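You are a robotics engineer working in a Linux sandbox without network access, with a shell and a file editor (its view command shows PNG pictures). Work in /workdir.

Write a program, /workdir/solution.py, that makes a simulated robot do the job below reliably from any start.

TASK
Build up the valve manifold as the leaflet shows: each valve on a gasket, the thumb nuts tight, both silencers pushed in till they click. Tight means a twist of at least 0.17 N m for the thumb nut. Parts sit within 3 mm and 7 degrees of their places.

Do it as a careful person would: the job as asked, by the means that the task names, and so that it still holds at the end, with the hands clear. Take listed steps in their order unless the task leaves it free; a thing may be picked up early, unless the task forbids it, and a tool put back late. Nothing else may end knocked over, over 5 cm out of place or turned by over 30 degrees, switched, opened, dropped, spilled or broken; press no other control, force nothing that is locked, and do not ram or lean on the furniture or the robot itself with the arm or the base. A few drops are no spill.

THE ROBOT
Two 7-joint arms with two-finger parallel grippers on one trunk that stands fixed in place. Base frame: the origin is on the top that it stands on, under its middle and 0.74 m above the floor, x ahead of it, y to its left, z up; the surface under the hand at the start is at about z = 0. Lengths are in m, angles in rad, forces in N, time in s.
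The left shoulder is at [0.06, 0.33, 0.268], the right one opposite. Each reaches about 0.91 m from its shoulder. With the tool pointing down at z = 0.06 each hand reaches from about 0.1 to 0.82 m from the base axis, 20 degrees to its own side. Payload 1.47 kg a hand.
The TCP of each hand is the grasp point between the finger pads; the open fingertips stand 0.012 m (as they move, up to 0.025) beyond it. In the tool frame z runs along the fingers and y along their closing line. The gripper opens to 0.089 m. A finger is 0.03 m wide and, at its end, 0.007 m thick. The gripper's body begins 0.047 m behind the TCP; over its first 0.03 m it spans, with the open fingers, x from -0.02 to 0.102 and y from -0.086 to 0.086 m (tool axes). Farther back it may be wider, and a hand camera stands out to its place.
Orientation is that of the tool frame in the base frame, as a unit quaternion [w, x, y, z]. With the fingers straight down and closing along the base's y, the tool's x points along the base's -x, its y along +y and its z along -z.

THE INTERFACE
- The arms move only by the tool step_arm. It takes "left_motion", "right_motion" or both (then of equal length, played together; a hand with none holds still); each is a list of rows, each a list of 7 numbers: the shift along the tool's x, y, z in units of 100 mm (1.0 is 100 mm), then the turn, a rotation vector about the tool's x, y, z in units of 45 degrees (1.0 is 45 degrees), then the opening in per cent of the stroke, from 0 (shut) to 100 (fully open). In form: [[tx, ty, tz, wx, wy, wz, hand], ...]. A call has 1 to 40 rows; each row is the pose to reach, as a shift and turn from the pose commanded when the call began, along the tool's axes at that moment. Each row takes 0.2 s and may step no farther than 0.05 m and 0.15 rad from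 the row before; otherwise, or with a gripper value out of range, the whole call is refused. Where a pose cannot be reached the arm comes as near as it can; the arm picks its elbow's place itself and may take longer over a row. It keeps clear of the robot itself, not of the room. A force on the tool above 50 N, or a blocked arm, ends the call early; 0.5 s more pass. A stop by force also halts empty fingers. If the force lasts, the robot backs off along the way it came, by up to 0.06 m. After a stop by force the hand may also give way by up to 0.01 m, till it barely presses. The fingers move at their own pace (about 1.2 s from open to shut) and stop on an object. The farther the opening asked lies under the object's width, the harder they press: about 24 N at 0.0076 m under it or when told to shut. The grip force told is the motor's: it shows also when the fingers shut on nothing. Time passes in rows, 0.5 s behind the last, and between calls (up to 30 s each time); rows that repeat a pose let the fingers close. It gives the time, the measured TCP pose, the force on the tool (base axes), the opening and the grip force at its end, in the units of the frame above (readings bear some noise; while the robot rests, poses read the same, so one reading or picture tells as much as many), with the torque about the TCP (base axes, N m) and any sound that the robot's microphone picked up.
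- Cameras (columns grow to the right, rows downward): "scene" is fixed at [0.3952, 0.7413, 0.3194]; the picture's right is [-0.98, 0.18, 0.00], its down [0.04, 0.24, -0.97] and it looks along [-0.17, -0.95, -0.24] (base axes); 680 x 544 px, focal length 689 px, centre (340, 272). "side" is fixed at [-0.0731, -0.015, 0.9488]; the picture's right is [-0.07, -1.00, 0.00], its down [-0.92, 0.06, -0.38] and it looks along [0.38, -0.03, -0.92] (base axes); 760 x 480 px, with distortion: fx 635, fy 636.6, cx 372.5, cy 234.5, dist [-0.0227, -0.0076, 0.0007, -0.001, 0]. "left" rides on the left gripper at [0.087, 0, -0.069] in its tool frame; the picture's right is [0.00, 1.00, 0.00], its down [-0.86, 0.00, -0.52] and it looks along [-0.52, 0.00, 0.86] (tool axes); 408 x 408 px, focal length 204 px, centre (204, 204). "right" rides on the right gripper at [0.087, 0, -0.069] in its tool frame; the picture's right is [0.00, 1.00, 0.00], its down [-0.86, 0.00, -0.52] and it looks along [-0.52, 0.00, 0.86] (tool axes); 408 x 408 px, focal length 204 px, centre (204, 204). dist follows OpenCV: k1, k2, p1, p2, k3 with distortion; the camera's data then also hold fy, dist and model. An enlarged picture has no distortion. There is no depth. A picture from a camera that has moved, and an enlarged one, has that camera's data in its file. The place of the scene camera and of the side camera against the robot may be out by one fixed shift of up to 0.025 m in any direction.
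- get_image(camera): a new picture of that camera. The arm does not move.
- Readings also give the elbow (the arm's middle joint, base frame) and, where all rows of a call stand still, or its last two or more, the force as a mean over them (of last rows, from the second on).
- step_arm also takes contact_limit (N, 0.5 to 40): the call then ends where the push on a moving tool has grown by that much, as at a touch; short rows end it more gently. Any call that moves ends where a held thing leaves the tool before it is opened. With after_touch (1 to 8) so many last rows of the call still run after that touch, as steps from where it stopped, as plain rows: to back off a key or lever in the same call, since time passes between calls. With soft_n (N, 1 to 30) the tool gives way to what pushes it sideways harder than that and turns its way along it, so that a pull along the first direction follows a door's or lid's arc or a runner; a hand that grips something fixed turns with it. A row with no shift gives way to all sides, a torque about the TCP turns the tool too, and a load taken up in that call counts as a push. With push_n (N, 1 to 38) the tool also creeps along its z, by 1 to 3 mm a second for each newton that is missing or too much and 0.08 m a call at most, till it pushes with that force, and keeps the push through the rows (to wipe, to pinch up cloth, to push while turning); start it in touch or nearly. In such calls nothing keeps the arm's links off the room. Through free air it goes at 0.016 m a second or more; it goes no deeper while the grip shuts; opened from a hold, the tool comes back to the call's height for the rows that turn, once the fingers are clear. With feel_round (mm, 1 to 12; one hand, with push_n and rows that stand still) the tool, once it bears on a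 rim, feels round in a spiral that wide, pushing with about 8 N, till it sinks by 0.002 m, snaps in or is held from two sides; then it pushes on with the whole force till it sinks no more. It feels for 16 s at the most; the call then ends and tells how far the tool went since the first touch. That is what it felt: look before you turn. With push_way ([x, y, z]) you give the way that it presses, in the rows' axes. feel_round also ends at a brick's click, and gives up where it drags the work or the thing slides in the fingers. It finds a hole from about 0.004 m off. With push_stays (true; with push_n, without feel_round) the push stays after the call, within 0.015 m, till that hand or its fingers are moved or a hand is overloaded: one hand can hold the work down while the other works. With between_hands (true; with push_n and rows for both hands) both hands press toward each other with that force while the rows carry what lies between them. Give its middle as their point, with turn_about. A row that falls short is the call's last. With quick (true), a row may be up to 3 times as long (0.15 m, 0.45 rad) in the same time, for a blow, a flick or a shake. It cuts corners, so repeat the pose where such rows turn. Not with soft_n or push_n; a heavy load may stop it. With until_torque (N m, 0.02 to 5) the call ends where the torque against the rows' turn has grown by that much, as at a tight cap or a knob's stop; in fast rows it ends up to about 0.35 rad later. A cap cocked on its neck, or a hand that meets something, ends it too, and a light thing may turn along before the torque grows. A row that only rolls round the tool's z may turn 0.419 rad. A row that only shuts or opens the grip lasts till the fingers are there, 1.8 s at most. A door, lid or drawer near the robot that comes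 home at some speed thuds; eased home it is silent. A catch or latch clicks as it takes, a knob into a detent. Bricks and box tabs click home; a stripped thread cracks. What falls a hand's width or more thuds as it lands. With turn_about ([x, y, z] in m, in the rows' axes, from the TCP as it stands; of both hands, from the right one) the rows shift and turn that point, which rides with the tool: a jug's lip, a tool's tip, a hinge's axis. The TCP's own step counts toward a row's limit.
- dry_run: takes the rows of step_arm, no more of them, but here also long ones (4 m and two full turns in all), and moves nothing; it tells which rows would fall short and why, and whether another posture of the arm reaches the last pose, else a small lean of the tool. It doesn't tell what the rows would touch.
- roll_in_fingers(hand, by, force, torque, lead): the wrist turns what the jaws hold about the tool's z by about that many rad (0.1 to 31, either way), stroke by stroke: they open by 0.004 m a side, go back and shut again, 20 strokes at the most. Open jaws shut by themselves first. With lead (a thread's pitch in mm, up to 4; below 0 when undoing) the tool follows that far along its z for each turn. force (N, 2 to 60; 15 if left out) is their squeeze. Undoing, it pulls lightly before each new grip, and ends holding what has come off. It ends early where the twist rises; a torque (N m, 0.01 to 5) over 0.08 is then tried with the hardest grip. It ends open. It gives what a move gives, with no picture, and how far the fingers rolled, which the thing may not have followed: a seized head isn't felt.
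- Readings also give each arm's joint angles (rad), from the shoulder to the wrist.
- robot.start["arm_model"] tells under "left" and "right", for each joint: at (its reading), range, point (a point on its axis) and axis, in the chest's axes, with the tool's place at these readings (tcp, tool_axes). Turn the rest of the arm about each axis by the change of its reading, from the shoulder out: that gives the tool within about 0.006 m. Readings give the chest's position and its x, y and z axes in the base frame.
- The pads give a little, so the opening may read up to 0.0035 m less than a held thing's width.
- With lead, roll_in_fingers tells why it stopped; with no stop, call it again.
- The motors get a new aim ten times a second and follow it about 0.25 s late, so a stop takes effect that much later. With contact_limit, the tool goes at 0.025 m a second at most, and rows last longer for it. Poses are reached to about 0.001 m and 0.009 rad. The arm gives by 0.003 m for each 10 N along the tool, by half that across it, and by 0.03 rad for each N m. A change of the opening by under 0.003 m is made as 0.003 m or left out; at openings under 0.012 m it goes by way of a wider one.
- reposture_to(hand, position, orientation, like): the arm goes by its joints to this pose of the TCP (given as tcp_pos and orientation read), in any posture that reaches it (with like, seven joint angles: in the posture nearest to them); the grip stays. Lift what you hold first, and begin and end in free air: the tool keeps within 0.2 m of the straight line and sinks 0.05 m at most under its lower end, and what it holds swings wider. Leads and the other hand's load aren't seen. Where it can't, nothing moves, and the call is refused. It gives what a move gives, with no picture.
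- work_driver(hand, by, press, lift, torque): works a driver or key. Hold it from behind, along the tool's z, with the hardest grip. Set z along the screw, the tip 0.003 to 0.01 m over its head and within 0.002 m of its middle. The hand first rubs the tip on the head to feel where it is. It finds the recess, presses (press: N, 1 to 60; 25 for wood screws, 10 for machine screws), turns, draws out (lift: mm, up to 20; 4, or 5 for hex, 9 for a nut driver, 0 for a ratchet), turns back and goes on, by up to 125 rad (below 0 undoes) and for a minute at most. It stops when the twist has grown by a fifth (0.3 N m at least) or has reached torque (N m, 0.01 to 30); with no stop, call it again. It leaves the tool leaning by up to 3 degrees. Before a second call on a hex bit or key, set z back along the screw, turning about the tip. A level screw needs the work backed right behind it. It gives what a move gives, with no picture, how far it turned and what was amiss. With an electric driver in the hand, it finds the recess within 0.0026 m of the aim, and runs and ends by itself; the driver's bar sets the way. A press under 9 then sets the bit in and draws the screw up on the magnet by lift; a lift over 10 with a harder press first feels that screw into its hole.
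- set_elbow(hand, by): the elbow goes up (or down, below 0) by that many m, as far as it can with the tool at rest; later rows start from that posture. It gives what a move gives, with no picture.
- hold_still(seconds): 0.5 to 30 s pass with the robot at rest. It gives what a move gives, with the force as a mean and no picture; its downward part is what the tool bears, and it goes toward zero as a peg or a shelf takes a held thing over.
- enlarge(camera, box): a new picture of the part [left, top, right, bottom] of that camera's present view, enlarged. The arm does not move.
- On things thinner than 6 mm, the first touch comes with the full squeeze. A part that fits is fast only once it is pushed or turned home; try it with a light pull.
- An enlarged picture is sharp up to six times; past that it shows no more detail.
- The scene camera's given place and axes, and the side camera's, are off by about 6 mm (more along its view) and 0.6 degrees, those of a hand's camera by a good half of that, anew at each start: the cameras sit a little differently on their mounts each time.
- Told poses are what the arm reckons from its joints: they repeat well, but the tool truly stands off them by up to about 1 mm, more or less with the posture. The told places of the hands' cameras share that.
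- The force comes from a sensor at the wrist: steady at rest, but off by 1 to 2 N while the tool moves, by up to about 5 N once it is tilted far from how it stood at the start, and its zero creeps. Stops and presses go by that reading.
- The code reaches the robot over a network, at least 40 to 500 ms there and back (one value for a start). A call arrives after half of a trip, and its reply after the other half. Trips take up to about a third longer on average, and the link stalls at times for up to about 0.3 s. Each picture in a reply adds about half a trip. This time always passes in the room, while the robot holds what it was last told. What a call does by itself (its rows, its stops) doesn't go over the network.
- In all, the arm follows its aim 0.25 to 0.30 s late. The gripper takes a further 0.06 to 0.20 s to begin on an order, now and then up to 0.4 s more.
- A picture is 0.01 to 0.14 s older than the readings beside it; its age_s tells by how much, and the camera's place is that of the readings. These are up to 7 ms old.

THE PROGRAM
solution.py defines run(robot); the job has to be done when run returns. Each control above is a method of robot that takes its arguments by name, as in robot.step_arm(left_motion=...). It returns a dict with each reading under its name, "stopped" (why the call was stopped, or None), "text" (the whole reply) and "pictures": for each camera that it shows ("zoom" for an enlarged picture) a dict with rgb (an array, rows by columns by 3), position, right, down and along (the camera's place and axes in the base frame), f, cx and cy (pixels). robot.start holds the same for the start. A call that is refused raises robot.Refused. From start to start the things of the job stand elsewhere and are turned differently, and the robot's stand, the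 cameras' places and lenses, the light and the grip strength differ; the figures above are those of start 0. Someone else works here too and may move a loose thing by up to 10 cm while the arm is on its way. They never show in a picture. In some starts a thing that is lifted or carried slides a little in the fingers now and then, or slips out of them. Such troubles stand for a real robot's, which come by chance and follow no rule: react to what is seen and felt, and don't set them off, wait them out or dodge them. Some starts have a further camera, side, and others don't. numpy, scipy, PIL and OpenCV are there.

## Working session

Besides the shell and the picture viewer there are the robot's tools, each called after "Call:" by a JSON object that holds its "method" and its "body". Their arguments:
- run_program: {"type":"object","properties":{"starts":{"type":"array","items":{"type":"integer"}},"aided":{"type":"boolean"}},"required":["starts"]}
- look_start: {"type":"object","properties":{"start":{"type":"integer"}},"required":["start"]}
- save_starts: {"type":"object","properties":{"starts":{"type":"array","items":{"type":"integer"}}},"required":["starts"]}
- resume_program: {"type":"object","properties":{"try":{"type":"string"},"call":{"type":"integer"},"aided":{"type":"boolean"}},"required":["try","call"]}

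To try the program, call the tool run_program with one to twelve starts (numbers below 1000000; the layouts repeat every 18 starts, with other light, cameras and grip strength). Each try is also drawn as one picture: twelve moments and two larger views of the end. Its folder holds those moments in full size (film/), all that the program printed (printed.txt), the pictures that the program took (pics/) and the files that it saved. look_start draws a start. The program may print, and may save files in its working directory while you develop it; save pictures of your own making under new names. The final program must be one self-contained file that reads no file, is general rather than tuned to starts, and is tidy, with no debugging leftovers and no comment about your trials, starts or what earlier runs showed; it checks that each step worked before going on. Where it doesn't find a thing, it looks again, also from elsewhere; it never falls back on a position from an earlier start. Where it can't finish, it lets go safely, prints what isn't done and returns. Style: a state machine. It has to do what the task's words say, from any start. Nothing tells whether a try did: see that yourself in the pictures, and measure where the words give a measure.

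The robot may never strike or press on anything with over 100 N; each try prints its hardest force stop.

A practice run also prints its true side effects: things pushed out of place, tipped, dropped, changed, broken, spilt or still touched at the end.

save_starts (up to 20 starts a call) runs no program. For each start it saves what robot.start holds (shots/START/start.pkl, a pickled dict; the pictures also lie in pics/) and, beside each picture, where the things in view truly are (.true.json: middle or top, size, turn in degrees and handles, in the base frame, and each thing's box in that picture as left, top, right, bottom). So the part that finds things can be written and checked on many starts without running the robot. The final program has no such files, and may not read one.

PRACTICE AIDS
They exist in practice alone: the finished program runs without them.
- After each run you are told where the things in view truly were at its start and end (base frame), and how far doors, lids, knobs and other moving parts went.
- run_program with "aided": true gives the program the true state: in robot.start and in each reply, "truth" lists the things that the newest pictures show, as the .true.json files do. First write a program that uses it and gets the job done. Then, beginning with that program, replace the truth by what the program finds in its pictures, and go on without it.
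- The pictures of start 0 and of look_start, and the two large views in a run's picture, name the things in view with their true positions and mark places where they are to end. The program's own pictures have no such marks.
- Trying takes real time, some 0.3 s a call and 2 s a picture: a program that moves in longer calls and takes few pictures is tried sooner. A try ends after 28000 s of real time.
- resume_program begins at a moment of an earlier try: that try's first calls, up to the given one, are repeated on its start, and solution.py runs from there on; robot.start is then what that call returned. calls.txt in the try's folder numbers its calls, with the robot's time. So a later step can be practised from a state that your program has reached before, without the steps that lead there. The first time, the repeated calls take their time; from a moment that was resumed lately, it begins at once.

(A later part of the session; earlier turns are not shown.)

```bash
cd /workdir && cat src/e_job.py | head -520
```

```text
# ------------------------------------------------------------------ the job

CALIBRATION_VIEWS = [(0, 25, (0.01, 0, 0.11)), (85, 0, (0, 0, 0.1)), (170, 0, (-0.01, 0, 0.1)), (60, -25, (0, 0, 0.1)),
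                     (0, -30, (0, 0, 0.09)), (0, 0, (0, 0.05, 0.09)), (0, 0, (0, -0.05, 0.09))]  # yaw, tilt, place over the manifold
LOOKOUTS = [(0.01, 0.26), (0, 0.08), (-0.08, 0.2), (0.03, 0.38), (0, -0.08), (-0.12, 0), (0.08, 0.2), (0, -0.24)]  # y toward the hand's side
LET_GO_HEIGHTS = {NUT: 6.5 * MM, SILENCER: 2 * MM}  # how far above their seats these stand before they are made fast
TIGHT = 0.175  # N m
MOST_TRIES = 10


class State(Enum):
    GET_READY = auto()
    CALIBRATE = auto()
    READ_LEAFLET = auto()
    NEXT_STEP = auto()
    FIND = auto()
    PICK = auto()
    SET_ASIDE = auto()
    CARRY = auto()
    LOWER = auto()
    PRESS_HOME = auto()
    SCREW_DOWN = auto()
    TIGHTEN = auto()
    CHECK = auto()
    RECOVER = auto()
    FINISH = auto()
    DONE = auto()


@dataclass
class Step:
    title: str
    hand: Hand
    kind: Kind
    seat: np.ndarray  # the part's pose on the manifold
    fast: bool = False
    tries: int = 0
    last_seen: np.ndarray = None  # where the part was when it left the fingers
    tried: list = field(default_factory=list)  # the tool poses of its grasps so far


class Job:
    """The state machine: each state is the method of its name and gives the next state."""

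    def __init__(self, robot):
        readings = {key: value for key, value in robot.start.items() if key != "pictures"}
        self.room = Room()
        self.hands = self.left, self.right = [Hand(robot, name, readings, self.room) for name in ("left", "right")]
        self.hand, self.steps = self.right, None
        self.part = self.grasp = self.seat = None
        self.setbacks = 0

    @property
    def step(self):
        return self.steps[0]

    def run(self, state=State.GET_READY):
        while state is not State.DONE:
            try:
                state = getattr(self, state.name.lower())()
            except Trouble as trouble:
                print(f"{state.name}: {trouble}")
                self.setbacks += 1
                state = State.RECOVER if self.setbacks < MOST_TRIES else State.FINISH

    # -------------------------------------------------------------- shared moves

    def take_turn(self, hand):
        if hand is not self.hand:
            self.hand.park()
            self.hand = hand

    def view_of(self, point, distance, radius, tilt=25 * DEG):
        """A picture of the point from above, or None if the arm can't get there."""
        hand = self.hand
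        hand.opening = STROKE
        for yaw in (60, 20, 100):
            if hand.travel(looking_at(np.array(point), distance, hand.side * yaw * DEG, tilt)):
                return hand.look(point, radius)
        return None

    def close_view(self, part):
        centre = (part.points.min(0) + part.points.max(0)) / 2
        return self.hand.look(centre, np.linalg.norm(part.points - centre, axis=1).max() + 12 * MM)

    def load_in_room(self):
        return Part(self.hand.load.kind, self.hand.tcp @ self.hand.load.pose)

    def follow_load(self):
        """Looks how the part sits in the fingers now."""
        hand, part, axis = self.hand, self.load_in_room(), self.grasp.grip.axis
        if abs(hand.width - self.grasp.width) > 4 * MM:
            raise Trouble(f"the {part.kind.name} is no longer in the fingers")
        pivot = shift(*place(hand.load.pose, np.multiply(self.grasp.grip.point, MM)))
        slid = [raised(hand.tcp @ shift(x * MM) @ pivot @ turn(y=angle * DEG) @ inv(pivot) @ hand.load.pose, -z * MM)
                for angle in (0, -9, 9) for x in (0, -3, 3) for z in (0, 3, 6, -3)]
        fit = best_fit([self.close_view(part)], part.kind, slid, np.r_[1.5 - axis, 0.7 + 2.3 * axis], enough=part.kind.good_share)
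        if fit.share < 0.42:
            raise Trouble(f"the {part.kind.name} doesn't sit in the fingers as it should")
        hand.load = Part(part.kind, inv(hand.tcp) @ fit.pose)

    def let_go(self):
        hand = self.hand
        hand.grip(min(hand.width + 9 * MM, STROKE))
        if hand.load:
            self.step.last_seen, hand.load = self.load_in_room().middle, None
        hand.go(raised(hand.aim, 40 * MM), step=0.02, settle=0)

    def put_down(self, options):
        tool, = self.hand.reach(options, 15 * MM)
        self.hand.feel(raised(tool, -4 * MM), 5)
        self.room.loose.append(self.load_in_room())
        self.let_go()

    # -------------------------------------------------------------- getting ready

    def get_ready(self):
        for hand in self.hands:
            hand.opening = STROKE
            hand.park()
        return State.CALIBRATE

    def calibrate(self):
        for hand in (self.right, self.left):
            if hand.manifold is None:
                self.take_turn(hand)
                self.calibrate_camera(self.find_manifold())
        self.room.furnish(self.left.manifold)
        return State.READ_LEAFLET

    def find_manifold(self):
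        known = [tuple(hand.manifold[:2, 3]) for hand in self.hands if hand.manifold is not None]
        for x, y in known + list(itertools.product((0.28, 0.37, 0.22), (-0.04, 0.05, -0.13, 0.14, -0.22))):
            view = self.view_of((x, y, MANIFOLD_TOP), 0.25 - 0.01 * self.setbacks, 0.125)
            sighting = view and sight_ports(view)
            if sighting:
                return sighting[0]
        raise Trouble("the manifold is nowhere to be seen")

    def calibrate_camera(self, rough):
        hand, sightings = self.hand, []
        for yaw, tilt, over in CALIBRATION_VIEWS:
            if hand.travel(tool_pose(place(rough, over), hand.side * yaw * DEG, tilt * DEG)):
                view = hand.look(rough[:3, 3], 0.062)
                sighting = sight_ports(view, rough)
                if sighting:
                    sightings.append((view, *sighting[1:]))
        if len(sightings) < 5:
            raise Trouble(f"the {hand.name} camera saw the ports too seldom")
        correction, manifold, scatter = solve_camera(sightings, rough)
        if scatter > 0.5 * MM:
            raise Trouble(f"the {hand.name} camera's views don't agree")
        hand.correction, hand.manifold = correction, manifold

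    def read_leaflet(self):
        for aside in (0, -0.08, 0.08):
            view = self.view_of(self.room.leaflet_foot + (0.035, aside, 0.053), 0.25, 0.17, -12 * DEG)
            colours = view and valve_order(view, self.room.manifold)
            if colours:
                break
        else:
            raise Trouble("the valves' order can't be read from the leaflet")
        layers = [(self.left, [GASKET] * 3, 0), (self.left, [VALVES[colour] for colour in colours], GASKET_THICK),
                  (self.right, [NUT] * 3, GASKET_THICK + VALVE_HEIGHT)]
        self.steps = [Step(f"{kind.name} on station {number}", hand, kind, shift(0, y * MM, z))
                      for hand, kinds, z in layers for number, kind, y in zip((1, 2, 3), kinds, STATIONS)]
        self.steps += [Step(f"silencer in the {side} exhaust", self.right, SILENCER, shift(0, y * MM, -STEM_LENGTH))
                       for side, y in zip(("left", "right"), EXHAUSTS)]
        return State.NEXT_STEP

    # -------------------------------------------------------------- fetching a part

    def next_step(self):
        if not self.steps:
            return State.FINISH
        self.setbacks = 0
        self.step.hand.out_of_reach.clear()
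        self.take_turn(self.step.hand)
        return State.FIND

    def find(self):
        """Seeks the step's part: first where it was last seen, then in its tray, then all round."""
        step, last_seen = self.step, self.step.last_seen
        step.tries, step.last_seen = step.tries + 1, None
        if step.tries > MOST_TRIES:
            return State.FINISH
        lookouts = [(self.room.manifold[:2, 3] + (x, self.hand.side * y), None) for x, y in LOOKOUTS]
        for centre, stray in ([] if last_seen is None else [(last_seen[:2], last_seen)]) + lookouts:
            view = self.view_of(np.r_[centre, 0.01], 0.27, 0.14)
            for strewn in () if view is None else (False, True) if stray is None else (True,):
                self.take_stock(view, strewn)
                while leads := [part for part in self.room.loose if part.kind is step.kind]:
                    if stray is not None:
                        leads = [min(leads, key=lambda part: np.linalg.norm((part.middle - stray)[:2]))]
                    if self.inspect(leads):
                        return State.PICK
                    self.room.loose.remove(self.part)
        raise Trouble(f"no {step.kind.name} is to be seen")

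    def take_stock(self, view, strewn):
        """Notes the parts in the view; if strewn, those of the step's kind however they lie."""
        room, wanted = self.room, self.step.kind
        kinds = [kind for kind in KINDS if kind.is_round == wanted.is_round]
        parts = [part for part in survey(view, kinds, room.floor) if part.sureness > 0.7]
        if strewn:
            parts = [part for part in parts if part.kind is not wanted] + survey(view, [wanted], room.floor, strewn)
        room.loose = [part for part in parts if room.may_be_loose(part)]
        room.note_trays(view)

    def inspect(self, leads):
        """Measures the handiest of the parts from close by, from more sides if it lies oddly. Tells whether it is really there."""
        self.part = leads[0]
        try:
            self.hover(leads, 70 * MM)
            self.part.views.append(self.close_view(self.part))
            fit = locate(self.part)
        except OutOfReach:
            fit = Fit(self.part.pose)
        if fit.share < self.part.kind.good_share:
            fit = self.study(self.part)
        self.part.pose = fit.pose
        return fit.share > 0.45

    def study(self, part):
        """Looks at the part from two opposite sides."""
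        hand, over, yaws = self.hand, part.middle + 0.095 * Z, np.arange(0, 360, 20) * DEG
        try:
            first, = hand.reach([([], tool_pose(over, yaw)) for yaw in yaws])
            part.views.append(self.close_view(part))
            hand.reach([([-abs(wrap(yaw - tool_yaw(first))) * 4 + 4 * np.pi], tool_pose(over, yaw)) for yaw in yaws])
            part.views.append(self.close_view(part))
        except OutOfReach:
            return Fit(part.pose)
        return locate(part, strewn=True)

    def hover(self, parts, above):
        """Chooses one of the parts and a grasp for it, and brings the hand over it."""
        def costs(cost, grasp, obstacles):
            yield cost
            yield onward_cost(grasp, 2 * (self.step.tries - 1)) + 3 * sum(alike(grasp.tool, tool) for tool in self.step.tried)
            yield crowding(grasp.tool, grasp.opening, obstacles, grasp.part.points[:, 2].min())

        options = []
        for part in parts:
            obstacles = self.room.obstacles(self.room.others(part) + [part])
            options += [(costs(cost, grasp, obstacles), grasp.tool, part, grasp) for cost, grasp in grasps(part)]
        _, self.part, self.grasp = self.hand.reach(options, above)

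    def pick(self):
        self.hover([self.part], 65 * MM)
        hand, grasp, name = self.hand, self.grasp, self.part.kind.name
        self.step.tried.append(grasp.tool)
        hand.grip(grasp.opening)
        hand.go(grasp.backed(40 * MM))
        if hand.feel(grasp.tool, 5):
            if hand.tcp[2, 3] > grasp.tool[2, 3] + grasp.depth - 1 * MM:
                raise Trouble(f"the fingers met something on their way down to the {name}")
            hand.go(raised(hand.aim, 1 * MM))
        hand.grip(0)
        if abs(hand.width - grasp.width) > 4 * MM:
            raise Trouble(f"the fingers didn't close on the {name}")
        x, _, z = place(inv(hand.tcp), grasp.tool[:3, 3])
        hand.load = Part(self.part.kind, shift(x, 0, z) @ grasp.load.pose)
        self.room.loose = self.room.others(self.part)
        if hand.feel(raised(hand.aim, 30 * MM), 12, step=5 * MM):
            raise Trouble(f"the {name} didn't come up in the fingers")
        return State.CARRY if seat_cost(hand.load, grasp.width) < np.inf else State.SET_ASIDE

    def set_aside(self):
        """Puts the part down where, and so that, the hand can get a better grip on it."""
        hand, kind, width = self.hand, self.step.kind, self.grasp.width
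        obstacles = self.room.obstacles(self.room.loose)

        def costs(cost, part, tool, again, floor):
            yield cost
            near = obstacles[(np.linalg.norm(obstacles - part.middle, axis=1) < 0.07) & (obstacles[:, 2] > floor + 1.5 * MM)]
            yield 0 if np.linalg.norm(part.points[::5, None] - near, axis=2).min(initial=1) > 7 * MM else np.inf
            yield crowding(tool, width + 9 * MM, obstacles, floor)
            yield crowding(again, width + 14 * MM, obstacles, floor)
            yield 2 * hand.strain(again)

        options = []
        for cost, rest in rests_in_reach(hand.load):
            _, best = min(grasps(Part(kind, rest)), key=lambda pair: pair[0] + onward_cost(pair[1]))
            tool = rest @ inv(hand.load.pose)
            fall = max(0.0, -lowest(tool, finger_boxes(width)))
            for (place_cost, spot), yaw in itertools.product(self.room.spare_places(kind), np.arange(0, 360, 20) * DEG):
                there = flat(*spot, yaw)
                put = raised(there @ tool, fall)
                options.append((costs(3 * cost + place_cost + fall / (2 * MM), Part(kind, there @ rest), put, there @ best.tool, spot[2]), put))
        self.put_down(options)
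        return State.FIND

    # -------------------------------------------------------------- building it in

    def over_seat(self, by):
        """The tool pose that holds the part this far above its seat."""
        return raised(self.seat, by) @ inv(self.hand.load.pose)

    def above_seat(self):
        return self.load_in_room().pose[2, 3] - self.seat[2, 3]

    @property
    def entry(self):
        """How far above its seat the part meets its stud or port."""
        return STEM_LENGTH if self.step.kind is SILENCER else STUD_HEIGHT - self.step.seat[2, 3]

    def carry(self):
        hand, width, obstacles = self.hand, self.grasp.width, self.room.obstacles(self.room.loose)
        self.follow_load()
        if seat_cost(hand.load, width) == np.inf:
            return State.SET_ASIDE
        options = []
        for yaw in np.arange(0, 360, 10) if self.step.kind.is_round else [0]:
            seat = hand.manifold @ self.step.seat @ turn(z=yaw * DEG)
            tool = seat @ inv(hand.load.pose)
            options.append(([crowding(tool, width + 9 * MM, obstacles, seat[2, 3])], tool, seat))
        try:
            _, self.seat = hand.reach(options, self.entry + 8 * MM)
        except OutOfReach:
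            return State.SET_ASIDE
        return State.LOWER

    def lower(self):
        """Lowers the part onto its stud or into its port; where it catches, the hand feels round for the way in."""
        hand = self.hand
        for spiral in (2.5, 3, 4):
            self.follow_load()
            low_enough = max(LET_GO_HEIGHTS.get(self.step.kind, 0), -finger_level(hand.load, self.grasp.width)) + 2.5 * MM
            hand.go(self.over_seat(self.entry + 5 * MM), step=0.01)
            hand.feel(self.over_seat(-2 * MM), 5)
            for level, wide in ((self.entry - 2.5 * MM, spiral), (low_enough, 1.5)):
                if self.above_seat() > max(level, low_enough):
                    hand.play([hand.aim] * 2, push_n=8, feel_round=wide, push_way=list(-hand.aim[2, :3]))
                    hand.feel(raised(hand.aim, -2 * MM - self.above_seat()), 5)
            if self.above_seat() < low_enough:
                self.let_go()
                return State.CHECK
            hand.go(raised(hand.aim, self.entry + 8 * MM - self.above_seat()), step=0.01)
        raise Trouble(f"the {self.step.kind.name} doesn't go down to its seat")

    def press_home(self):
        """Pushes on the silencer's top with shut fingers."""
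        hand = self.hand
        top = place(hand.manifold @ self.step.seat, (0, 0, 51 * MM))
        hand.opening = 0
        pressed, = hand.reach([([], tool_pose(top + fingertip(0) * Z, hand.side * yaw * DEG)) for yaw in (30, 60, 90)], 25 * MM, 6)
        reply = hand.play(hand.rows_to([raised(pressed, -14 * MM)], 2 * MM, 0.05), contact_limit=26)
        self.step.fast = "snap" in reply["text"] or "click" in reply["text"] or bool(reply["stopped"])
        hand.go(raised(pressed, 30 * MM), settle=0)
        return State.CHECK

    def on_nut(self, yaw, by=0.0):
        return tool_pose(place(self.hand.manifold @ self.step.seat, (0, 0, 7 * MM + fingertip(NUT_WIDTH) + by)), yaw)

    def roll(self, angle, **options):
        """Rolls the tool about its own axis, clockwise from above."""
        count = int(abs(angle) / 0.41) + 1
        return self.hand.play([self.hand.aim @ turn(z=angle * (i + 1) / count) for i in range(count)], **options)

    def stroke(self, length, torque, press=0.0):
        """Turns the open hand back, grips the nut and turns it. Tells whether the twist rose to torque."""
        hand = self.hand
        hand.grip(NUT_WIDTH + 8 * MM)
        self.roll(-np.clip(2.5 - hand.side * hand.joints[6], 0, length))
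        hand.go(self.on_nut(tool_yaw(hand.aim), press))
        hand.grip(0)
        if abs(hand.width - NUT_WIDTH) > 3 * MM:
            raise Trouble("the fingers didn't close on the nut")
        if press:
            hand.play([raised(hand.aim, -press)])
        reply = self.roll(min(length, 2.8 + hand.side * hand.joints[6]), until_torque=torque)
        return "torque" in (reply["stopped"] or "")

    def screw_down(self):
        hand = self.hand
        hand.opening = NUT_WIDTH + 8 * MM
        on_nut, = hand.reach([([], self.on_nut(0))], 25 * MM)
        if hand.feel(on_nut, 5):
            raise Trouble("the fingers met something on their way down to the nut")
        for stroke in range(13):
            if self.stroke(5.0, 0.08, 1.5 * MM if stroke == 0 else 0):
                return State.TIGHTEN
        raise Trouble("the nut doesn't come to its seat")

    def tighten(self):
        """The nut is tight once it has borne the twist in three strokes."""
        borne = 0
        for _ in range(12):
            borne += self.stroke(3.2, TIGHT)
            if borne == 3:
                self.step.fast = True
                break
        self.let_go()
        return State.CHECK

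    def check(self):
        """Looks where the manifold is now, and whether and how the step's part sits on it."""
        hand, step = self.hand, self.step
        self.follow_manifold()
        seat = hand.manifold @ step.seat
        fit = best_fit([self.close_view(Part(step.kind, seat))], step.kind, [raised(seat, z * MM) for z in (0, 4, 8, 12)], (0.4, 0.4, 3, 1, 1, 4))
        off = as_vector(inv(seat) @ fit.pose)
        if fit.share < 0.55 or np.linalg.norm(off[:2]) > 2 * MM or np.linalg.norm(off[3:]) > 5 * DEG:
            return State.FIND
        if off[2] < 2 * MM and (step.fast or not step.kind.is_round):
            self.room.built.append(Part(step.kind, step.seat))
            self.steps.pop(0)
            return State.NEXT_STEP
        step.tries += 1
        if step.tries > MOST_TRIES:
            return State.FINISH
        return {NUT: State.SCREW_DOWN, SILENCER: State.PRESS_HOME}.get(step.kind, State.FIND)

    def follow_manifold(self):
        """Looks at the manifold from above and, if it has been moved, takes its new place for both hands."""
        hand = self.hand
        hand.opening = STROKE
        for _ in range(3):
            hand.reach([([abs(yaw - 15) / 20], tool_pose(place(hand.manifold, (0.01, 0, 0.13)), hand.side * yaw * DEG)) for yaw in (15, 0, 40)])
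            fit = relocate_manifold(hand.look(hand.manifold[:3, 3], 0.14), hand.manifold)
            if fit.share < 0.4:
                fit = relocate_manifold(hand.look(), hand.manifold)
            moved, ends = inv(hand.manifold) @ fit.pose, grid([0], EXHAUSTS, [0])
            if fit.share < 0.4 or np.linalg.norm(place(moved, ends) - ends, axis=1).max() < 1.4 * MM:
                return
            for holder in (*self.hands, self.room):
                holder.manifold = holder.manifold @ moved

    # -------------------------------------------------------------- setbacks and the end

    def free_hand(self):
        """Puts back what the hand still holds, and lifts it clear."""
        hand = self.hand
        hand.resync()
        hand.grip(hand.opening)
        if hand.load and hand.width > 5 * MM:
            self.put_down([([], self.grasp.tool)])
        else:
            self.let_go()

    def recover(self):
        self.free_hand()
        if self.setbacks > 1:
            self.hand.park()
        if self.steps is None:
            return State.GET_READY if self.room.manifold is None else State.READ_LEAFLET
        return State.CHECK

    def finish(self):
        for action in (self.free_hand, self.hand.park):
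            try:
                action()
            except Trouble as trouble:
                print(f"FINISH: {trouble}")
        if self.steps is None:
            print("Not done: nothing is built.")
        elif self.steps:
            print("Not done:", "; ".join(step.title for step in self.steps))
        else:
            print("The manifold is built.")
        return State.DONE


def run(robot):
    Job(robot).run()
```

```bash
cd /workdir && cat src/b_manifold.py src/c_parts.py
```

```text
# ------------------------------------------------------------------ the manifold
# Its frame: origin at the foot of the middle stud, x away from the fittings, y toward station 1.

MANIFOLD_TOP = 33.5 * MM
STATIONS = (50, 0, -50)
EXHAUSTS = (104, -104)
STUD_HEIGHT = 42 * MM
STATION_PORTS = [(x, y) for x in (-11, 11, 21) for y in (-5, 5)]
PORTS = np.array([(x, y + station, 0) for station in STATIONS for x, y in STATION_PORTS]) * MM


def port_spots(view):
    """The pixels of round black spots on bare metal that have the size of the manifold's ports."""
    scale = view.f / max(view.eye[2] - MANIFOLD_TOP, 0.05)
    around = cv2.medianBlur(view.rgb.astype(np.uint8), 2 * int(7 * MM * scale) + 3).astype(np.float32) + 1
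    shade = cv2.GaussianBlur(view.rgb.mean(2), (0, 0), 0.6) / around.mean(2)
    window = np.ones((2 * int(3 * MM * scale) + 1,) * 2, np.uint8)
    deepest = cv2.erode(shade, window)
    darkness = np.where((deepest < 0.7) & (around.min(2) > 0.7 * around.max(2)), 0.5 * (1 + deepest) - shade, -0.2)
    dark = cv2.resize(darkness, None, fx=3, fy=3, interpolation=cv2.INTER_CUBIC) > 0
    spots = []
    for outline in cv2.findContours(dark.astype(np.uint8), cv2.RETR_LIST, cv2.CHAIN_APPROX_NONE)[0]:
        if not 12 < len(outline) < 600:
            continue
        rim = view.on_level((outline[:, 0] + 0.5) / 3, MANIFOLD_TOP)[:, :2]
        middle = rim.mean(0)
        a, b, c = np.linalg.lstsq(np.c_[2 * (rim - middle), np.ones(len(rim))], np.sum((rim - middle) ** 2, 1), rcond=None)[0]
        radii = np.linalg.norm(rim - middle - (a, b), axis=1)
        if 1.5 * MM < radii.mean() < 2.5 * MM + 0.5 / scale and radii.std() < 0.1 * MM + 0.15 / scale:
            spots.append(view.project(np.r_[middle + (a, b), MANIFOLD_TOP]))
    return np.reshape(spots, (-1, 2))


def match_ports(spots, near=None):
    """Lays the port pattern on spots (x, y). Gives the manifold's pose and (spot, port) pairs, or None."""
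    best = (12 if near is None else 7, None)  # unless its place is known, all three stations have to show
    spots, ports = spots[:, 0] + 1j * spots[:, 1], PORTS[:, 0] + 1j * PORTS[:, 1]
    for i, j in itertools.permutations(range(len(spots)), 2):
        for pitch in (6, 12):
            factor = (spots[j] - spots[i]) / (ports[pitch] - ports[0])
            if abs(abs(factor) - 1) > 0.12:
                continue
            for k in range(len(ports) - pitch):
                origin = spots[i] - factor * ports[k]
                if near is not None and abs(origin - complex(*near[:2, 3])) > 20 * MM:
                    continue
                gaps = np.abs(spots[:, None] - origin - factor * ports)
                hits = gaps.min(1) < 1.5 * MM
                worth = hits.sum() - gaps.min(1)[hits].mean() / (2 * MM)
                if worth > best[0]:
                    pairs = np.c_[np.flatnonzero(hits), gaps.argmin(1)[hits]]
                    best = (worth, (flat(origin.real, origin.imag, MANIFOLD_TOP, np.angle(factor)), pairs))
    return best[1]


def sight_ports(view, near=None):
    """The manifold's rough pose in this view, with the pixels of the ports seen and their places on it."""
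    pixels = port_spots(view)
    match = match_ports(view.on_level(pixels, MANIFOLD_TOP), near)
    return match and (match[0], pixels[match[1][:, 0]], PORTS[match[1][:, 1]])


def solve_camera(sightings, rough):
    """The camera's offset from its told place and the manifold's pose, from (view, pixels, ports) sightings."""
    def manifold(x):
        return rough @ nudge(x[6:])

    def misses(x):
        rows = [x[:3] / (4 * MM), x[3:6] / (0.5 * DEG), [x[8] / (1 * MM)], x[9:11] / (0.15 * DEG)]
        for view, pixels, ports in sightings:
            view.camera = view.told @ nudge(x[:6])
            points = place(manifold(x), ports)
            rows.append((view.on_level(pixels, points[:, 2:]) - points)[:, :2].ravel() / (0.4 * MM))
        return np.concatenate(rows)

    solution = least_squares(misses, np.zeros(12), x_scale=1e-3, loss="soft_l1", f_scale=1.5)
    return nudge(solution.x[:6]), manifold(solution.x), np.std(misses(solution.x)[9:]) * 0.4 * MM


# ------------------------------------------------------------------ the parts
# Their frames: origin in the middle of the underside (of gasket and valve: under the stud hole),
# z up as built in, x away from the pin hole. Their shapes are given in mm.

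GASKET_THICK, VALVE_HEIGHT, NUT_WIDTH, STEM_LENGTH = 3 * MM, 28 * MM, 24 * MM, 14.5 * MM
TRAY_HALF, TRAY_FLOOR, TRAY_RIM = np.array([74.5, 92]) * MM, 5 * MM, 12 * MM
HUES = {"red": 10, "yellow": 46, "green": 130, "blue": 220}
CHROMA = {"red": np.array([1, -0.7, -0.3]), "blue": np.array([-0.8, -0.2, 1]),
          "green": np.array([-0.7, 1, -0.3]), "yellow": np.array([0.6, 0.4, -1])}
GASKET_BODY, VALVE_BODY, SOLENOID = ((-32, -13, 0), (32, 13, 3)), ((-32, -13, 0), (32, 13, 28)), ((32, -12, 2), (54, 12, 26))
NUT_PROFILE = ((0, 6, 7), (6.4, 15.6, 11.7))  # low, high, radius
SILENCER_PROFILE = ((1, 14.5, 3.9), (14.5, 22.5, 7.6), (22.5, 49, 7.5))
X, Y, Z = np.eye(3)


def block(low, high, eye, coloured=True, spacing=2.5):
    """The edges of a block that the eye sees; beyond the outline of a coloured one there is less colour."""
    limits, found = np.array([low, high], float), [np.zeros((0, 10))]
    for a, b in ((0, 1), (1, 2), (2, 0)):
        for i, j in itertools.product((0, 1), repeat=2):
            ways = np.array([(X, Y, Z)[a] * (2 * i - 1), (X, Y, Z)[b] * (2 * j - 1)])
            start, end = limits.copy()
            start[a], start[b] = end[a], end[b] = limits[i, a], limits[j, b]
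            facing = ways @ unit(eye / MM - (start + end) / 2)
            if facing.max() > 0.15 and facing.min() < 0.02:
                found.append(line(start, end, ways[facing.argmin()] * coloured, spacing))
            elif facing.min() > 0.15 and coloured:
                found.append(line(start, end))
    return np.vstack(found)


def faces_seen(eye, top):
    """The height of the top or of the underside, if the eye sees it well enough."""
    return [z for z, way in ((top, 1), (0, -1)) if way * unit(eye / MM - z * Z)[2] > 0.2]


def flanks(low, high, radius, eye):
    """The two lines that bound a cylinder as the eye sees it."""
    angles = np.arctan2(eye[1], eye[0]) + np.array([-1, 1]) * np.arccos(min(radius * MM / (np.hypot(*eye[:2]) + 1e-9), 0.85))
    return np.vstack([line((x, y, low), (x, y, high), spacing=1.5) for x, y in radius * np.c_[np.cos(angles), np.sin(angles)]])


def gasket_edges(eye):
    holes = [(0, 0, 3.45), (-22, 0, 2.95)] + [(x, y, 2.25) for x, y in STATION_PORTS]
    return np.vstack([block(*GASKET_BODY, eye)] + [ring(x, y, z, r, "in", 12) for x, y, r in holes for z in faces_seen(eye, 3)])


def valve_edges(eye):
    found = [block(*VALVE_BODY, eye), block(*SOLENOID, eye, False, 6)]
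    for z in faces_seen(eye, 28):
        found += [ring(0, 0, z, 3.65, "in", 20), ring(-22, 0, z, 3.15, "in", 20)] + [frame(14.1, 30.4, 10.2, z, -1)] * (z > 0)
    found = np.vstack(found)
    for box in (VALVE_BODY, SOLENOID):
        found = found[~behind(found[:, :3], eye, *np.multiply(box, MM), -0.3 * MM)]
    return found


def nut_edges(eye):
    found = [ring(0, 0, z, 3.3, None, 28) for z in faces_seen(eye, 16)]
    for low, high, radius in NUT_PROFILE:
        found += [ring(0, 0, z, radius, None, int(2.8 * radius)) for z in (low, high)] + [flanks(low, high, radius, eye)]
    found = np.vstack(found)
    rays = found[:, None, :3] / MM + unit(eye - found[:, None, :3]) * np.arange(1, 25, 1.5)[:, None]
    radii, heights = np.hypot(rays[..., 0], rays[..., 1]), rays[..., 2]
    hidden = [(radii < radius - 0.3) & (low < heights) & (heights < high) for low, high, radius in NUT_PROFILE]
    return found[~np.any(hidden, (0, 2))]


def silencer_edges(eye):
    """The outline of the turned body as the eye sees it, and the line between its black and white."""
    x, y, height = eye / MM
    toward, distance = np.arctan2(y, x), max(np.hypot(x, y), 9)
    near, far = (toward - 1.3, toward + 1.3), (toward + np.pi - 1.3, toward + np.pi + 1.3)
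    found = [ring(0, 0, 22.5, 7.5, None, 14, near), ring(0, 0, 51, 6, None, 12, far if height > 51 else near)]
    if height < 14.5 + 0.5 * distance:
        found.append(ring(0, 0, 0, 3, None, 8, near if height > 0 else far))
    for low, high, radius in SILENCER_PROFILE:
        under_collar = np.clip(7 * (height - high) / distance, 0, 11) if high < 15 else 0
        found.append(flanks(low, high - under_collar, radius, eye))
    return np.vstack(found)


def manifold_edges(eye):
    """Those of its top that the valves leave free."""
    outline = frame(-36.1, 35.7, 121.7, 0, 0)[::2]
    return np.vstack([outline[(np.abs(outline[:, 1]) > 75 * MM) | (outline[:, 0] < 0)]] + [ring(0, y, 0, 4.6, "in", 30) for y in EXHAUSTS]
                     + [ring(x, y, 0, 3.5, None, 8) for x in (-28, 28) for y in (-114, 114)])


def grid(xs, ys, zs):
    return np.array(list(itertools.product(xs, ys, zs)), float) * MM


def skin(low, high, spacing=4.5):
    """Points all over the faces of a block."""
    points = grid(*(np.unique(np.linspace(a, b, int((b - a) / spacing) + 2)) for a, b in zip(low, high)))
    return points[np.any(np.isclose(points / MM, low) | np.isclose(points / MM, high), 1)]


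def slab(x0, x1, y0, y1, z, spacing=4.5):
    return skin((x0, y0, z), (x1, y1, z), spacing)


def circles(radius, *heights):
    return np.vstack([ring(0, 0, z, radius, count=int(2 * radius))[:, :3] for z in heights])


@dataclass
class Grip:
    """Where the pads may close on a part (mm): along which of its axes, over what width and how far past the point."""
    point: tuple
    axis: np.ndarray
    width: float
    depths: tuple
    cost: float = 0.0


@dataclass(eq=False)
class Kind:
    name: str
    edges: Callable
    colour: str        # or None, for bare metal and for black and white
    bulk: np.ndarray   # points all over it
    middle: np.ndarray
    rests: list        # how it may lie on a flat top: (its axis that points up, regrips that it is then from being built in)
    grips: list
    lowest_finger: float  # the level that the fingers may reach down to when it is built in

    @property
    def is_round(self):
        return self.colour is None

    @property
    def channel(self):
        """The mix of colours in which its edges show best."""
        return CHROMA.get(self.colour, GREY)

    @property
    def good_share(self):
        """The share of its edges that shows in a close view if its pose is right."""
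        return 0.6 if self.is_round else 0.75

    def rest_height(self, rotation):
        """How high its middle is above what it lies on."""
        return -((self.bulk - self.middle) @ rotation[2]).min()


GASKET = Kind("gasket", gasket_edges, "red", skin(*GASKET_BODY), 1.5 * MM * Z, [(Z, 0), (-Z, 0)],
              [Grip((x, 0, 1.5), Y, 26, (4.5,), abs(x) / 6) for x in (0, -18, 18)] + [Grip((0, 0, 1.5), X, 64, (4.5,), 3)], -7 * MM)
VALVES = {colour: Kind(f"{colour} valve", valve_edges, colour, np.vstack([skin(*VALVE_BODY), skin(*SOLENOID)]), 14 * MM * Z,
                       [(Z, 0), (X, 1), (-X, 1.3), (Y, 2), (-Y, 2), (-Z, 2)],
                       [Grip((x, 0, z), axis, width, depths, abs(x) / 8) for x in (0, -16, 16)
                        for z, axis, width, depths in ((18, Y, 26, (10, 6)), (14, Z, 28, (7,)))]
                       + [Grip((11, 0, 14), X, 86, (7,), 3)], -8 * MM)
          for colour in ("blue", "yellow", "green")}
NUT = Kind("thumb nut", nut_edges, None, np.vstack([circles(7, 0, 16), circles(12, 6, 11, 16)]), 10 * MM * Z,
           [(Z, 0), (X, 1), (-X, 1), (-Z, 2)], [Grip((0, 0, 11.5), Y, 24, (6.5, 3.5)), Grip((0, 0, 14), Y, 24, (6,), 1)], -9 * MM)
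SILENCER = Kind("silencer", silencer_edges, None, np.vstack([circles(4, *range(0, 15, 3)), circles(8, *range(15, 52, 3))]), 30 * MM * Z,
                [(X, 0), (-X, 0)],
                [Grip((0, 0, z), Y, 15, (6.5, 3.5), abs(z - 38) / 20) for z in range(10, 59, 4)] + [Grip((0, 0, 25.5), Z, 51, (6, 3.5), 3)],
                13 * MM)
KINDS = [GASKET, *VALVES.values(), NUT, SILENCER]
MANIFOLD = Kind("manifold", manifold_edges, "metal",
                np.vstack([skin((-36, -122, -27), (36, 122, 0), 6), slab(-50, -36, -65, 65, -8, 6), frame(-50, 50, 132, -27.5)[:, :3],
                           grid((-3, 3), np.add.outer(STATIONS, (-3, 3)).ravel(), range(6, 43, 6)), grid([-22], STATIONS, (6, 12))]),
                0 * Z, [], [], 0)


@dataclass(eq=False)
class Part:
    kind: Kind
    pose: np.ndarray
    views: list = field(default_factory=list)  # in which it was found
    sureness: float = 1.0

    @property
    def points(self):
        return place(self.pose, self.kind.bulk)

    @property
    def middle(self):
        return place(self.pose, self.kind.middle)

    def covers(self, point, view):
        """Whether the point lies within the part's outline in this view."""
        outline = cv2.convexHull(view.project(self.points).astype(np.float32))
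        return cv2.pointPolygonTest(outline, tuple(view.project(point)), True) > -3


# ------------------------------------------------------------------ finding parts

def ramp(value, zero, one):
    return np.clip((value - zero) / (one - zero), 0, 1).astype(np.float32)


def coloured(view, colour):
    """Which pixels have this colour."""
    hue, saturation, value = cv2.split(cv2.cvtColor(cv2.GaussianBlur(view.rgb, (0, 0), 0.6) / 255, cv2.COLOR_RGB2HSV))
    return (saturation > 0.36) & (value > 0.16) & (np.abs((hue - HUES[colour] + 180) % 360 - 180) < (36 if HUES[colour] > 90 else 18))


def disc(radius):
    return cv2.getStructuringElement(cv2.MORPH_ELLIPSE, (2 * int(radius + 0.5) + 1,) * 2)


class Outlines:
    """For each pixel of a view and each of 16 directions: whether an edge lies near it, of any sort or with its dark side that way."""

    def __init__(self, view, channel, point):
        self.view, self.scale = view, MM * view.f / view.depth(point)
        smooth = cv2.GaussianBlur(np.log(view.rgb + 25), (0, 0), max(0.8, 0.4 * self.scale))
        down, right = np.multiply(np.gradient(smooth, axis=(0, 1)), self.scale)
        across = [right * np.cos(a) + down * np.sin(a) for a in np.arange(16) * np.pi / 8]
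        sizes, signed = [np.linalg.norm(slope, axis=2) / np.sqrt(3) for slope in across[:8]], [-slope @ channel for slope in across]
        strengths = [sizes[k % 8] - 2 * sizes[(k + 4) % 8] for k in range(16)] + [signed[k] - 2 * np.abs(signed[k - 4]) for k in range(16)]
        self.maps = np.array([cv2.GaussianBlur(cv2.dilate(ramp(strength, 0.008, 0.035), disc(self.scale)), (0, 0), 0.6 * self.scale)
                              for strength in strengths])

    def match(self, kind, rotation, middles):
        """The share of the part's edge samples that show if it lies turned like this, for each place of its middle; and their count."""
        view, T = self.view, pose(rotation, middles.mean(0)) @ shift(*-kind.middle)
        samples = kind.edges(place(inv(T), view.eye))
        normals = edge_normals(view, samples, T)[2]
        layers = np.round(np.arctan2(normals[:, 1], normals[:, 0]) * 8 / np.pi).astype(int) % 16 + 16 * samples[:, 9].astype(int)
        offsets, shares = (samples[:, :3] - kind.middle) @ rotation.T, np.full(len(middles), float(len(samples) > 30))
        for stride in (len(samples) // 16, 1) if shares.any() else ():
            alive = shares > 0.45
            pixels = np.clip(view.project(middles[alive, None] + offsets[::stride]), 0, len(view.rgb) - 1).astype(int)
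            shares[alive] = self.maps[layers[::stride], pixels[..., 1], pixels[..., 0]].mean(1)
        return shares, len(samples)


def upward(axis):
    """The least turn that brings this axis of a part upright."""
    return turn(x=np.pi) if axis[2] < -0.999 else nudge(np.r_[0, 0, 0, unit(np.cross(axis, Z)) * np.arccos(axis[2])])


def attitudes(kind, strewn):
    """The rotations to try: how the part is laid out or, if strewn, any way that it may have fallen."""
    if kind.is_round:
        leans = np.arange(0, 181, 22.5) if strewn else (0, 90, 180) if kind is NUT else (0, 90)
        poses = [turn(z=yaw) @ turn(y=angle * DEG) for angle in leans
                 for yaw in np.linspace(0, 2 * np.pi, int(np.sin(angle * DEG) * (19 if kind is NUT else 35)) + 1, False)]
    else:
        rolls = (range(-60, 61, 30) if kind is GASKET else range(0, 360, 30)) if strewn else [0]
        poses = [turn(z=yaw * DEG) @ turn(y=pitch * DEG) @ turn(x=roll * DEG) for yaw in range(0, 360, 10) for roll in rolls
                 for pitch in ((0, -25, 25) if strewn and roll % 90 == 0 else [0])]
        if strewn and kind is not GASKET:
            poses += [turn(z=yaw * DEG) @ upward(end) for yaw in range(0, 360, 15) for end in (X, -X)]
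    return [T[:3, :3] for T in poses]


def best_fit(views, kind, guesses, slack, enough=1.0):
    """Fits the part from one guess after another, until a large enough share of its edges is found."""
    fits = []
    for guess in guesses:
        fits.append(fit_edges(views, kind.edges, kind.channel, guess, np.multiply(slack, (1, 1, 1, 1, 1, not kind.is_round))))
        if fits[-1].share >= enough:
            break
    return max(fits, key=lambda fit: fit.merit)


def measure(views, kind, guesses, rise, tilt):
    """Fits a loose part, whose height may be out by rise (mm) and whose lean by tilt (degrees)."""
    fits = [best_fit(views, kind, [T], (np.abs(T[:3, :3].T) @ [[4, tilt], [4, tilt], [rise, 10]]).T.ravel()) for T in guesses]
    return max(fits, key=lambda fit: fit.merit)


def hunches(view, kind, floor, strewn):
    """Where parts of this kind may lie, as (share of edges near their places, part); floor gives the height of what is under them."""
    outlines = Outlines(view, kind.channel, view.on_level(np.full(2, len(view.rgb) / 2), 0.02))

    def around(image, radius):
        patch = disc(radius * outlines.scale)
        return cv2.filter2D(image.astype(np.float32), -1, patch / patch.sum())[::2, ::2]

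    if kind.is_round:
        likely = (around(coloured(view, "yellow"), 6) < 0.45) & (around(outlines.maps[:16].max(0), 14) > 0.25)
    else:
        likely = around(coloured(view, kind.colour), 10) > 0.45
    pixels = 2 * np.argwhere(likely)[:, ::-1] + 0.5
    pixels = pixels[view.sees(view.on_level(pixels, 0.02))]
    tiles = pixels // 68 @ (1, 100)
    for here in (pixels[tiles == tile] for tile in np.unique(tiles)):
        levels = floor(view, here)
        for rotation in attitudes(kind, strewn):
            middles = view.on_level(here, levels[:, None] + kind.rest_height(rotation))
            shares = outlines.match(kind, rotation, middles)[0]
            while shares.max() > 0.6:
                best = shares.argmax()
                yield shares[best], Part(kind, pose(rotation, middles[best]) @ shift(*-kind.middle), [view])
                shares[np.linalg.norm(middles - middles[best], axis=1) < 15 * MM] = 0


def survey(view, kinds, floor, strewn=False):
    """The parts that seem to be in the view, the surest first."""
    found = []
    for kind in kinds:
        guesses = sorted(hunches(view, kind, floor, strewn), key=lambda hunch: -hunch[0])
        for _ in range(6):
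            if guesses:
                score, part = guesses[0]
                gaps = np.linalg.norm([other.middle - part.middle for _, other in guesses], axis=1)
                rivals = [other.pose for (_, other), gap in zip(guesses, gaps) if gap < 8 * MM][:3]
                fit = measure([view], kind, rivals, 3 if kind.is_round else 15, 10 if strewn else 1)
                part.pose, part.sureness = fit.pose, (score + fit.share) / 2
                found.append(part)
                guesses = [guess for guess, gap in zip(guesses, gaps) if gap > 15 * MM]
    parts = []
    for part in sorted(found, key=lambda part: -part.sureness):
        if part.sureness > 0.6 and not any(other.covers(part.middle, view) for other in parts):
            parts.append(part)
    return parts


def locate(part, strewn=False):
    """Seeks the part about the ray of the view that found it, and fits it to all its views."""
    kind, far, aside = part.kind, part.views[0], 9 if strewn else 2
    ray = far.on_level(far.project(part.middle), part.middle[2] + np.arange(-30, 36, 2)[:, None] * MM)
    places = (ray[ray[:, 2] > -2 * MM, None] + slab(-aside, aside, -aside, aside, 0, 2.1)).reshape(-1, 3)
    all_outlines, guesses = [Outlines(view, kind.channel, part.middle) for view in part.views], []
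    for rotation in attitudes(kind, strewn):
        middles, merits = places, np.zeros(len(places))
        for outlines in all_outlines:
            if len(middles):
                shares, count = outlines.match(kind, rotation, middles)
                middles, merits = middles[shares > 0.45], (merits + count * (shares - 0.5))[shares > 0.45]
        if len(middles):
            guesses.append((merits.max(), pose(rotation, middles[merits.argmax()]) @ shift(*-kind.middle)))
    guesses.sort(key=lambda guess: -guess[0])
    poses = [T for _, T in guesses[:10 if strewn else 4]]
    return measure(part.views, kind, poses + [part.pose] * (strewn or not poses), 4, 12 if strewn else 1)


def relocate_manifold(view, was):
    """Fits the manifold where it was, unless it fits clearly better elsewhere within a hand's width."""
    outlines, places, guesses = Outlines(view, GREY, was[:3, 3]), place(was, slab(-110, 110, -110, 110, 0, 2.1)), []
    for yaw in range(-30, 31):
        rotation = (was @ turn(z=yaw * DEG))[:3, :3]
        shares = outlines.match(MANIFOLD, rotation, places)[0]
        guesses.append((shares.max(), pose(rotation, places[shares.argmax()])))
    guesses.sort(key=lambda guess: -guess[0])
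    here, there = (best_fit([view], MANIFOLD, poses, (3, 3, 0, 0, 0, 2)) for poses in ([was], [T for _, T in guesses[:3]]))
    return there if there.share > here.share + 0.1 else here


def blobs(mask):
    """The outlines of the mask's patches, largest first."""
    outlines = cv2.findContours(mask.astype(np.uint8), cv2.RETR_EXTERNAL, cv2.CHAIN_APPROX_NONE)[0]
    return sorted((outline[:, 0] for outline in outlines), key=cv2.contourArea, reverse=True)


def find_tray(view):
    """The pose of the yellow tray, if all of it is in the view."""
    for outline in blobs(coloured(view, "yellow"))[:1]:
        rim = view.on_level(outline + 0.5, TRAY_RIM)[:, :2]
        corners = cv2.boxPoints(cv2.minAreaRect(rim.astype(np.float32)))
        short, long = sorted(corners[1:3] - corners[:2], key=np.linalg.norm)
        if np.allclose([np.linalg.norm(short), np.linalg.norm(long)], 2 * TRAY_HALF, atol=8 * MM):
            return flat(*corners.mean(0), 0, np.arctan(short[1] / short[0]))
    return None


def valve_order(view, manifold):
    """The valves' colours from left to right, from the largest drawing that has all three in a row, or None."""
    found = []
    for colour in VALVES:
        drawn = [(colour, view.on_level(outline.mean(0), 0.03), cv2.contourArea(outline)) for outline in blobs(coloured(view, colour))]
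        found.append([blob for blob in drawn if blob[1][0] > manifold[0, 3] + 0.12 and blob[2] > 20][:5])
    for triple in sorted(itertools.product(*found), key=lambda triple: -min(blob[2] for blob in triple)):
        colours, (left, middle, right), _ = zip(*sorted(triple, key=lambda blob: -blob[1][1]))
        span = left - right
        if 0.02 < span[1] < 0.09 and abs(span[0]) < 0.6 * span[1] and np.linalg.norm((left + right) / 2 - middle) < 0.2 * span[1]:
            return colours
    return None
```

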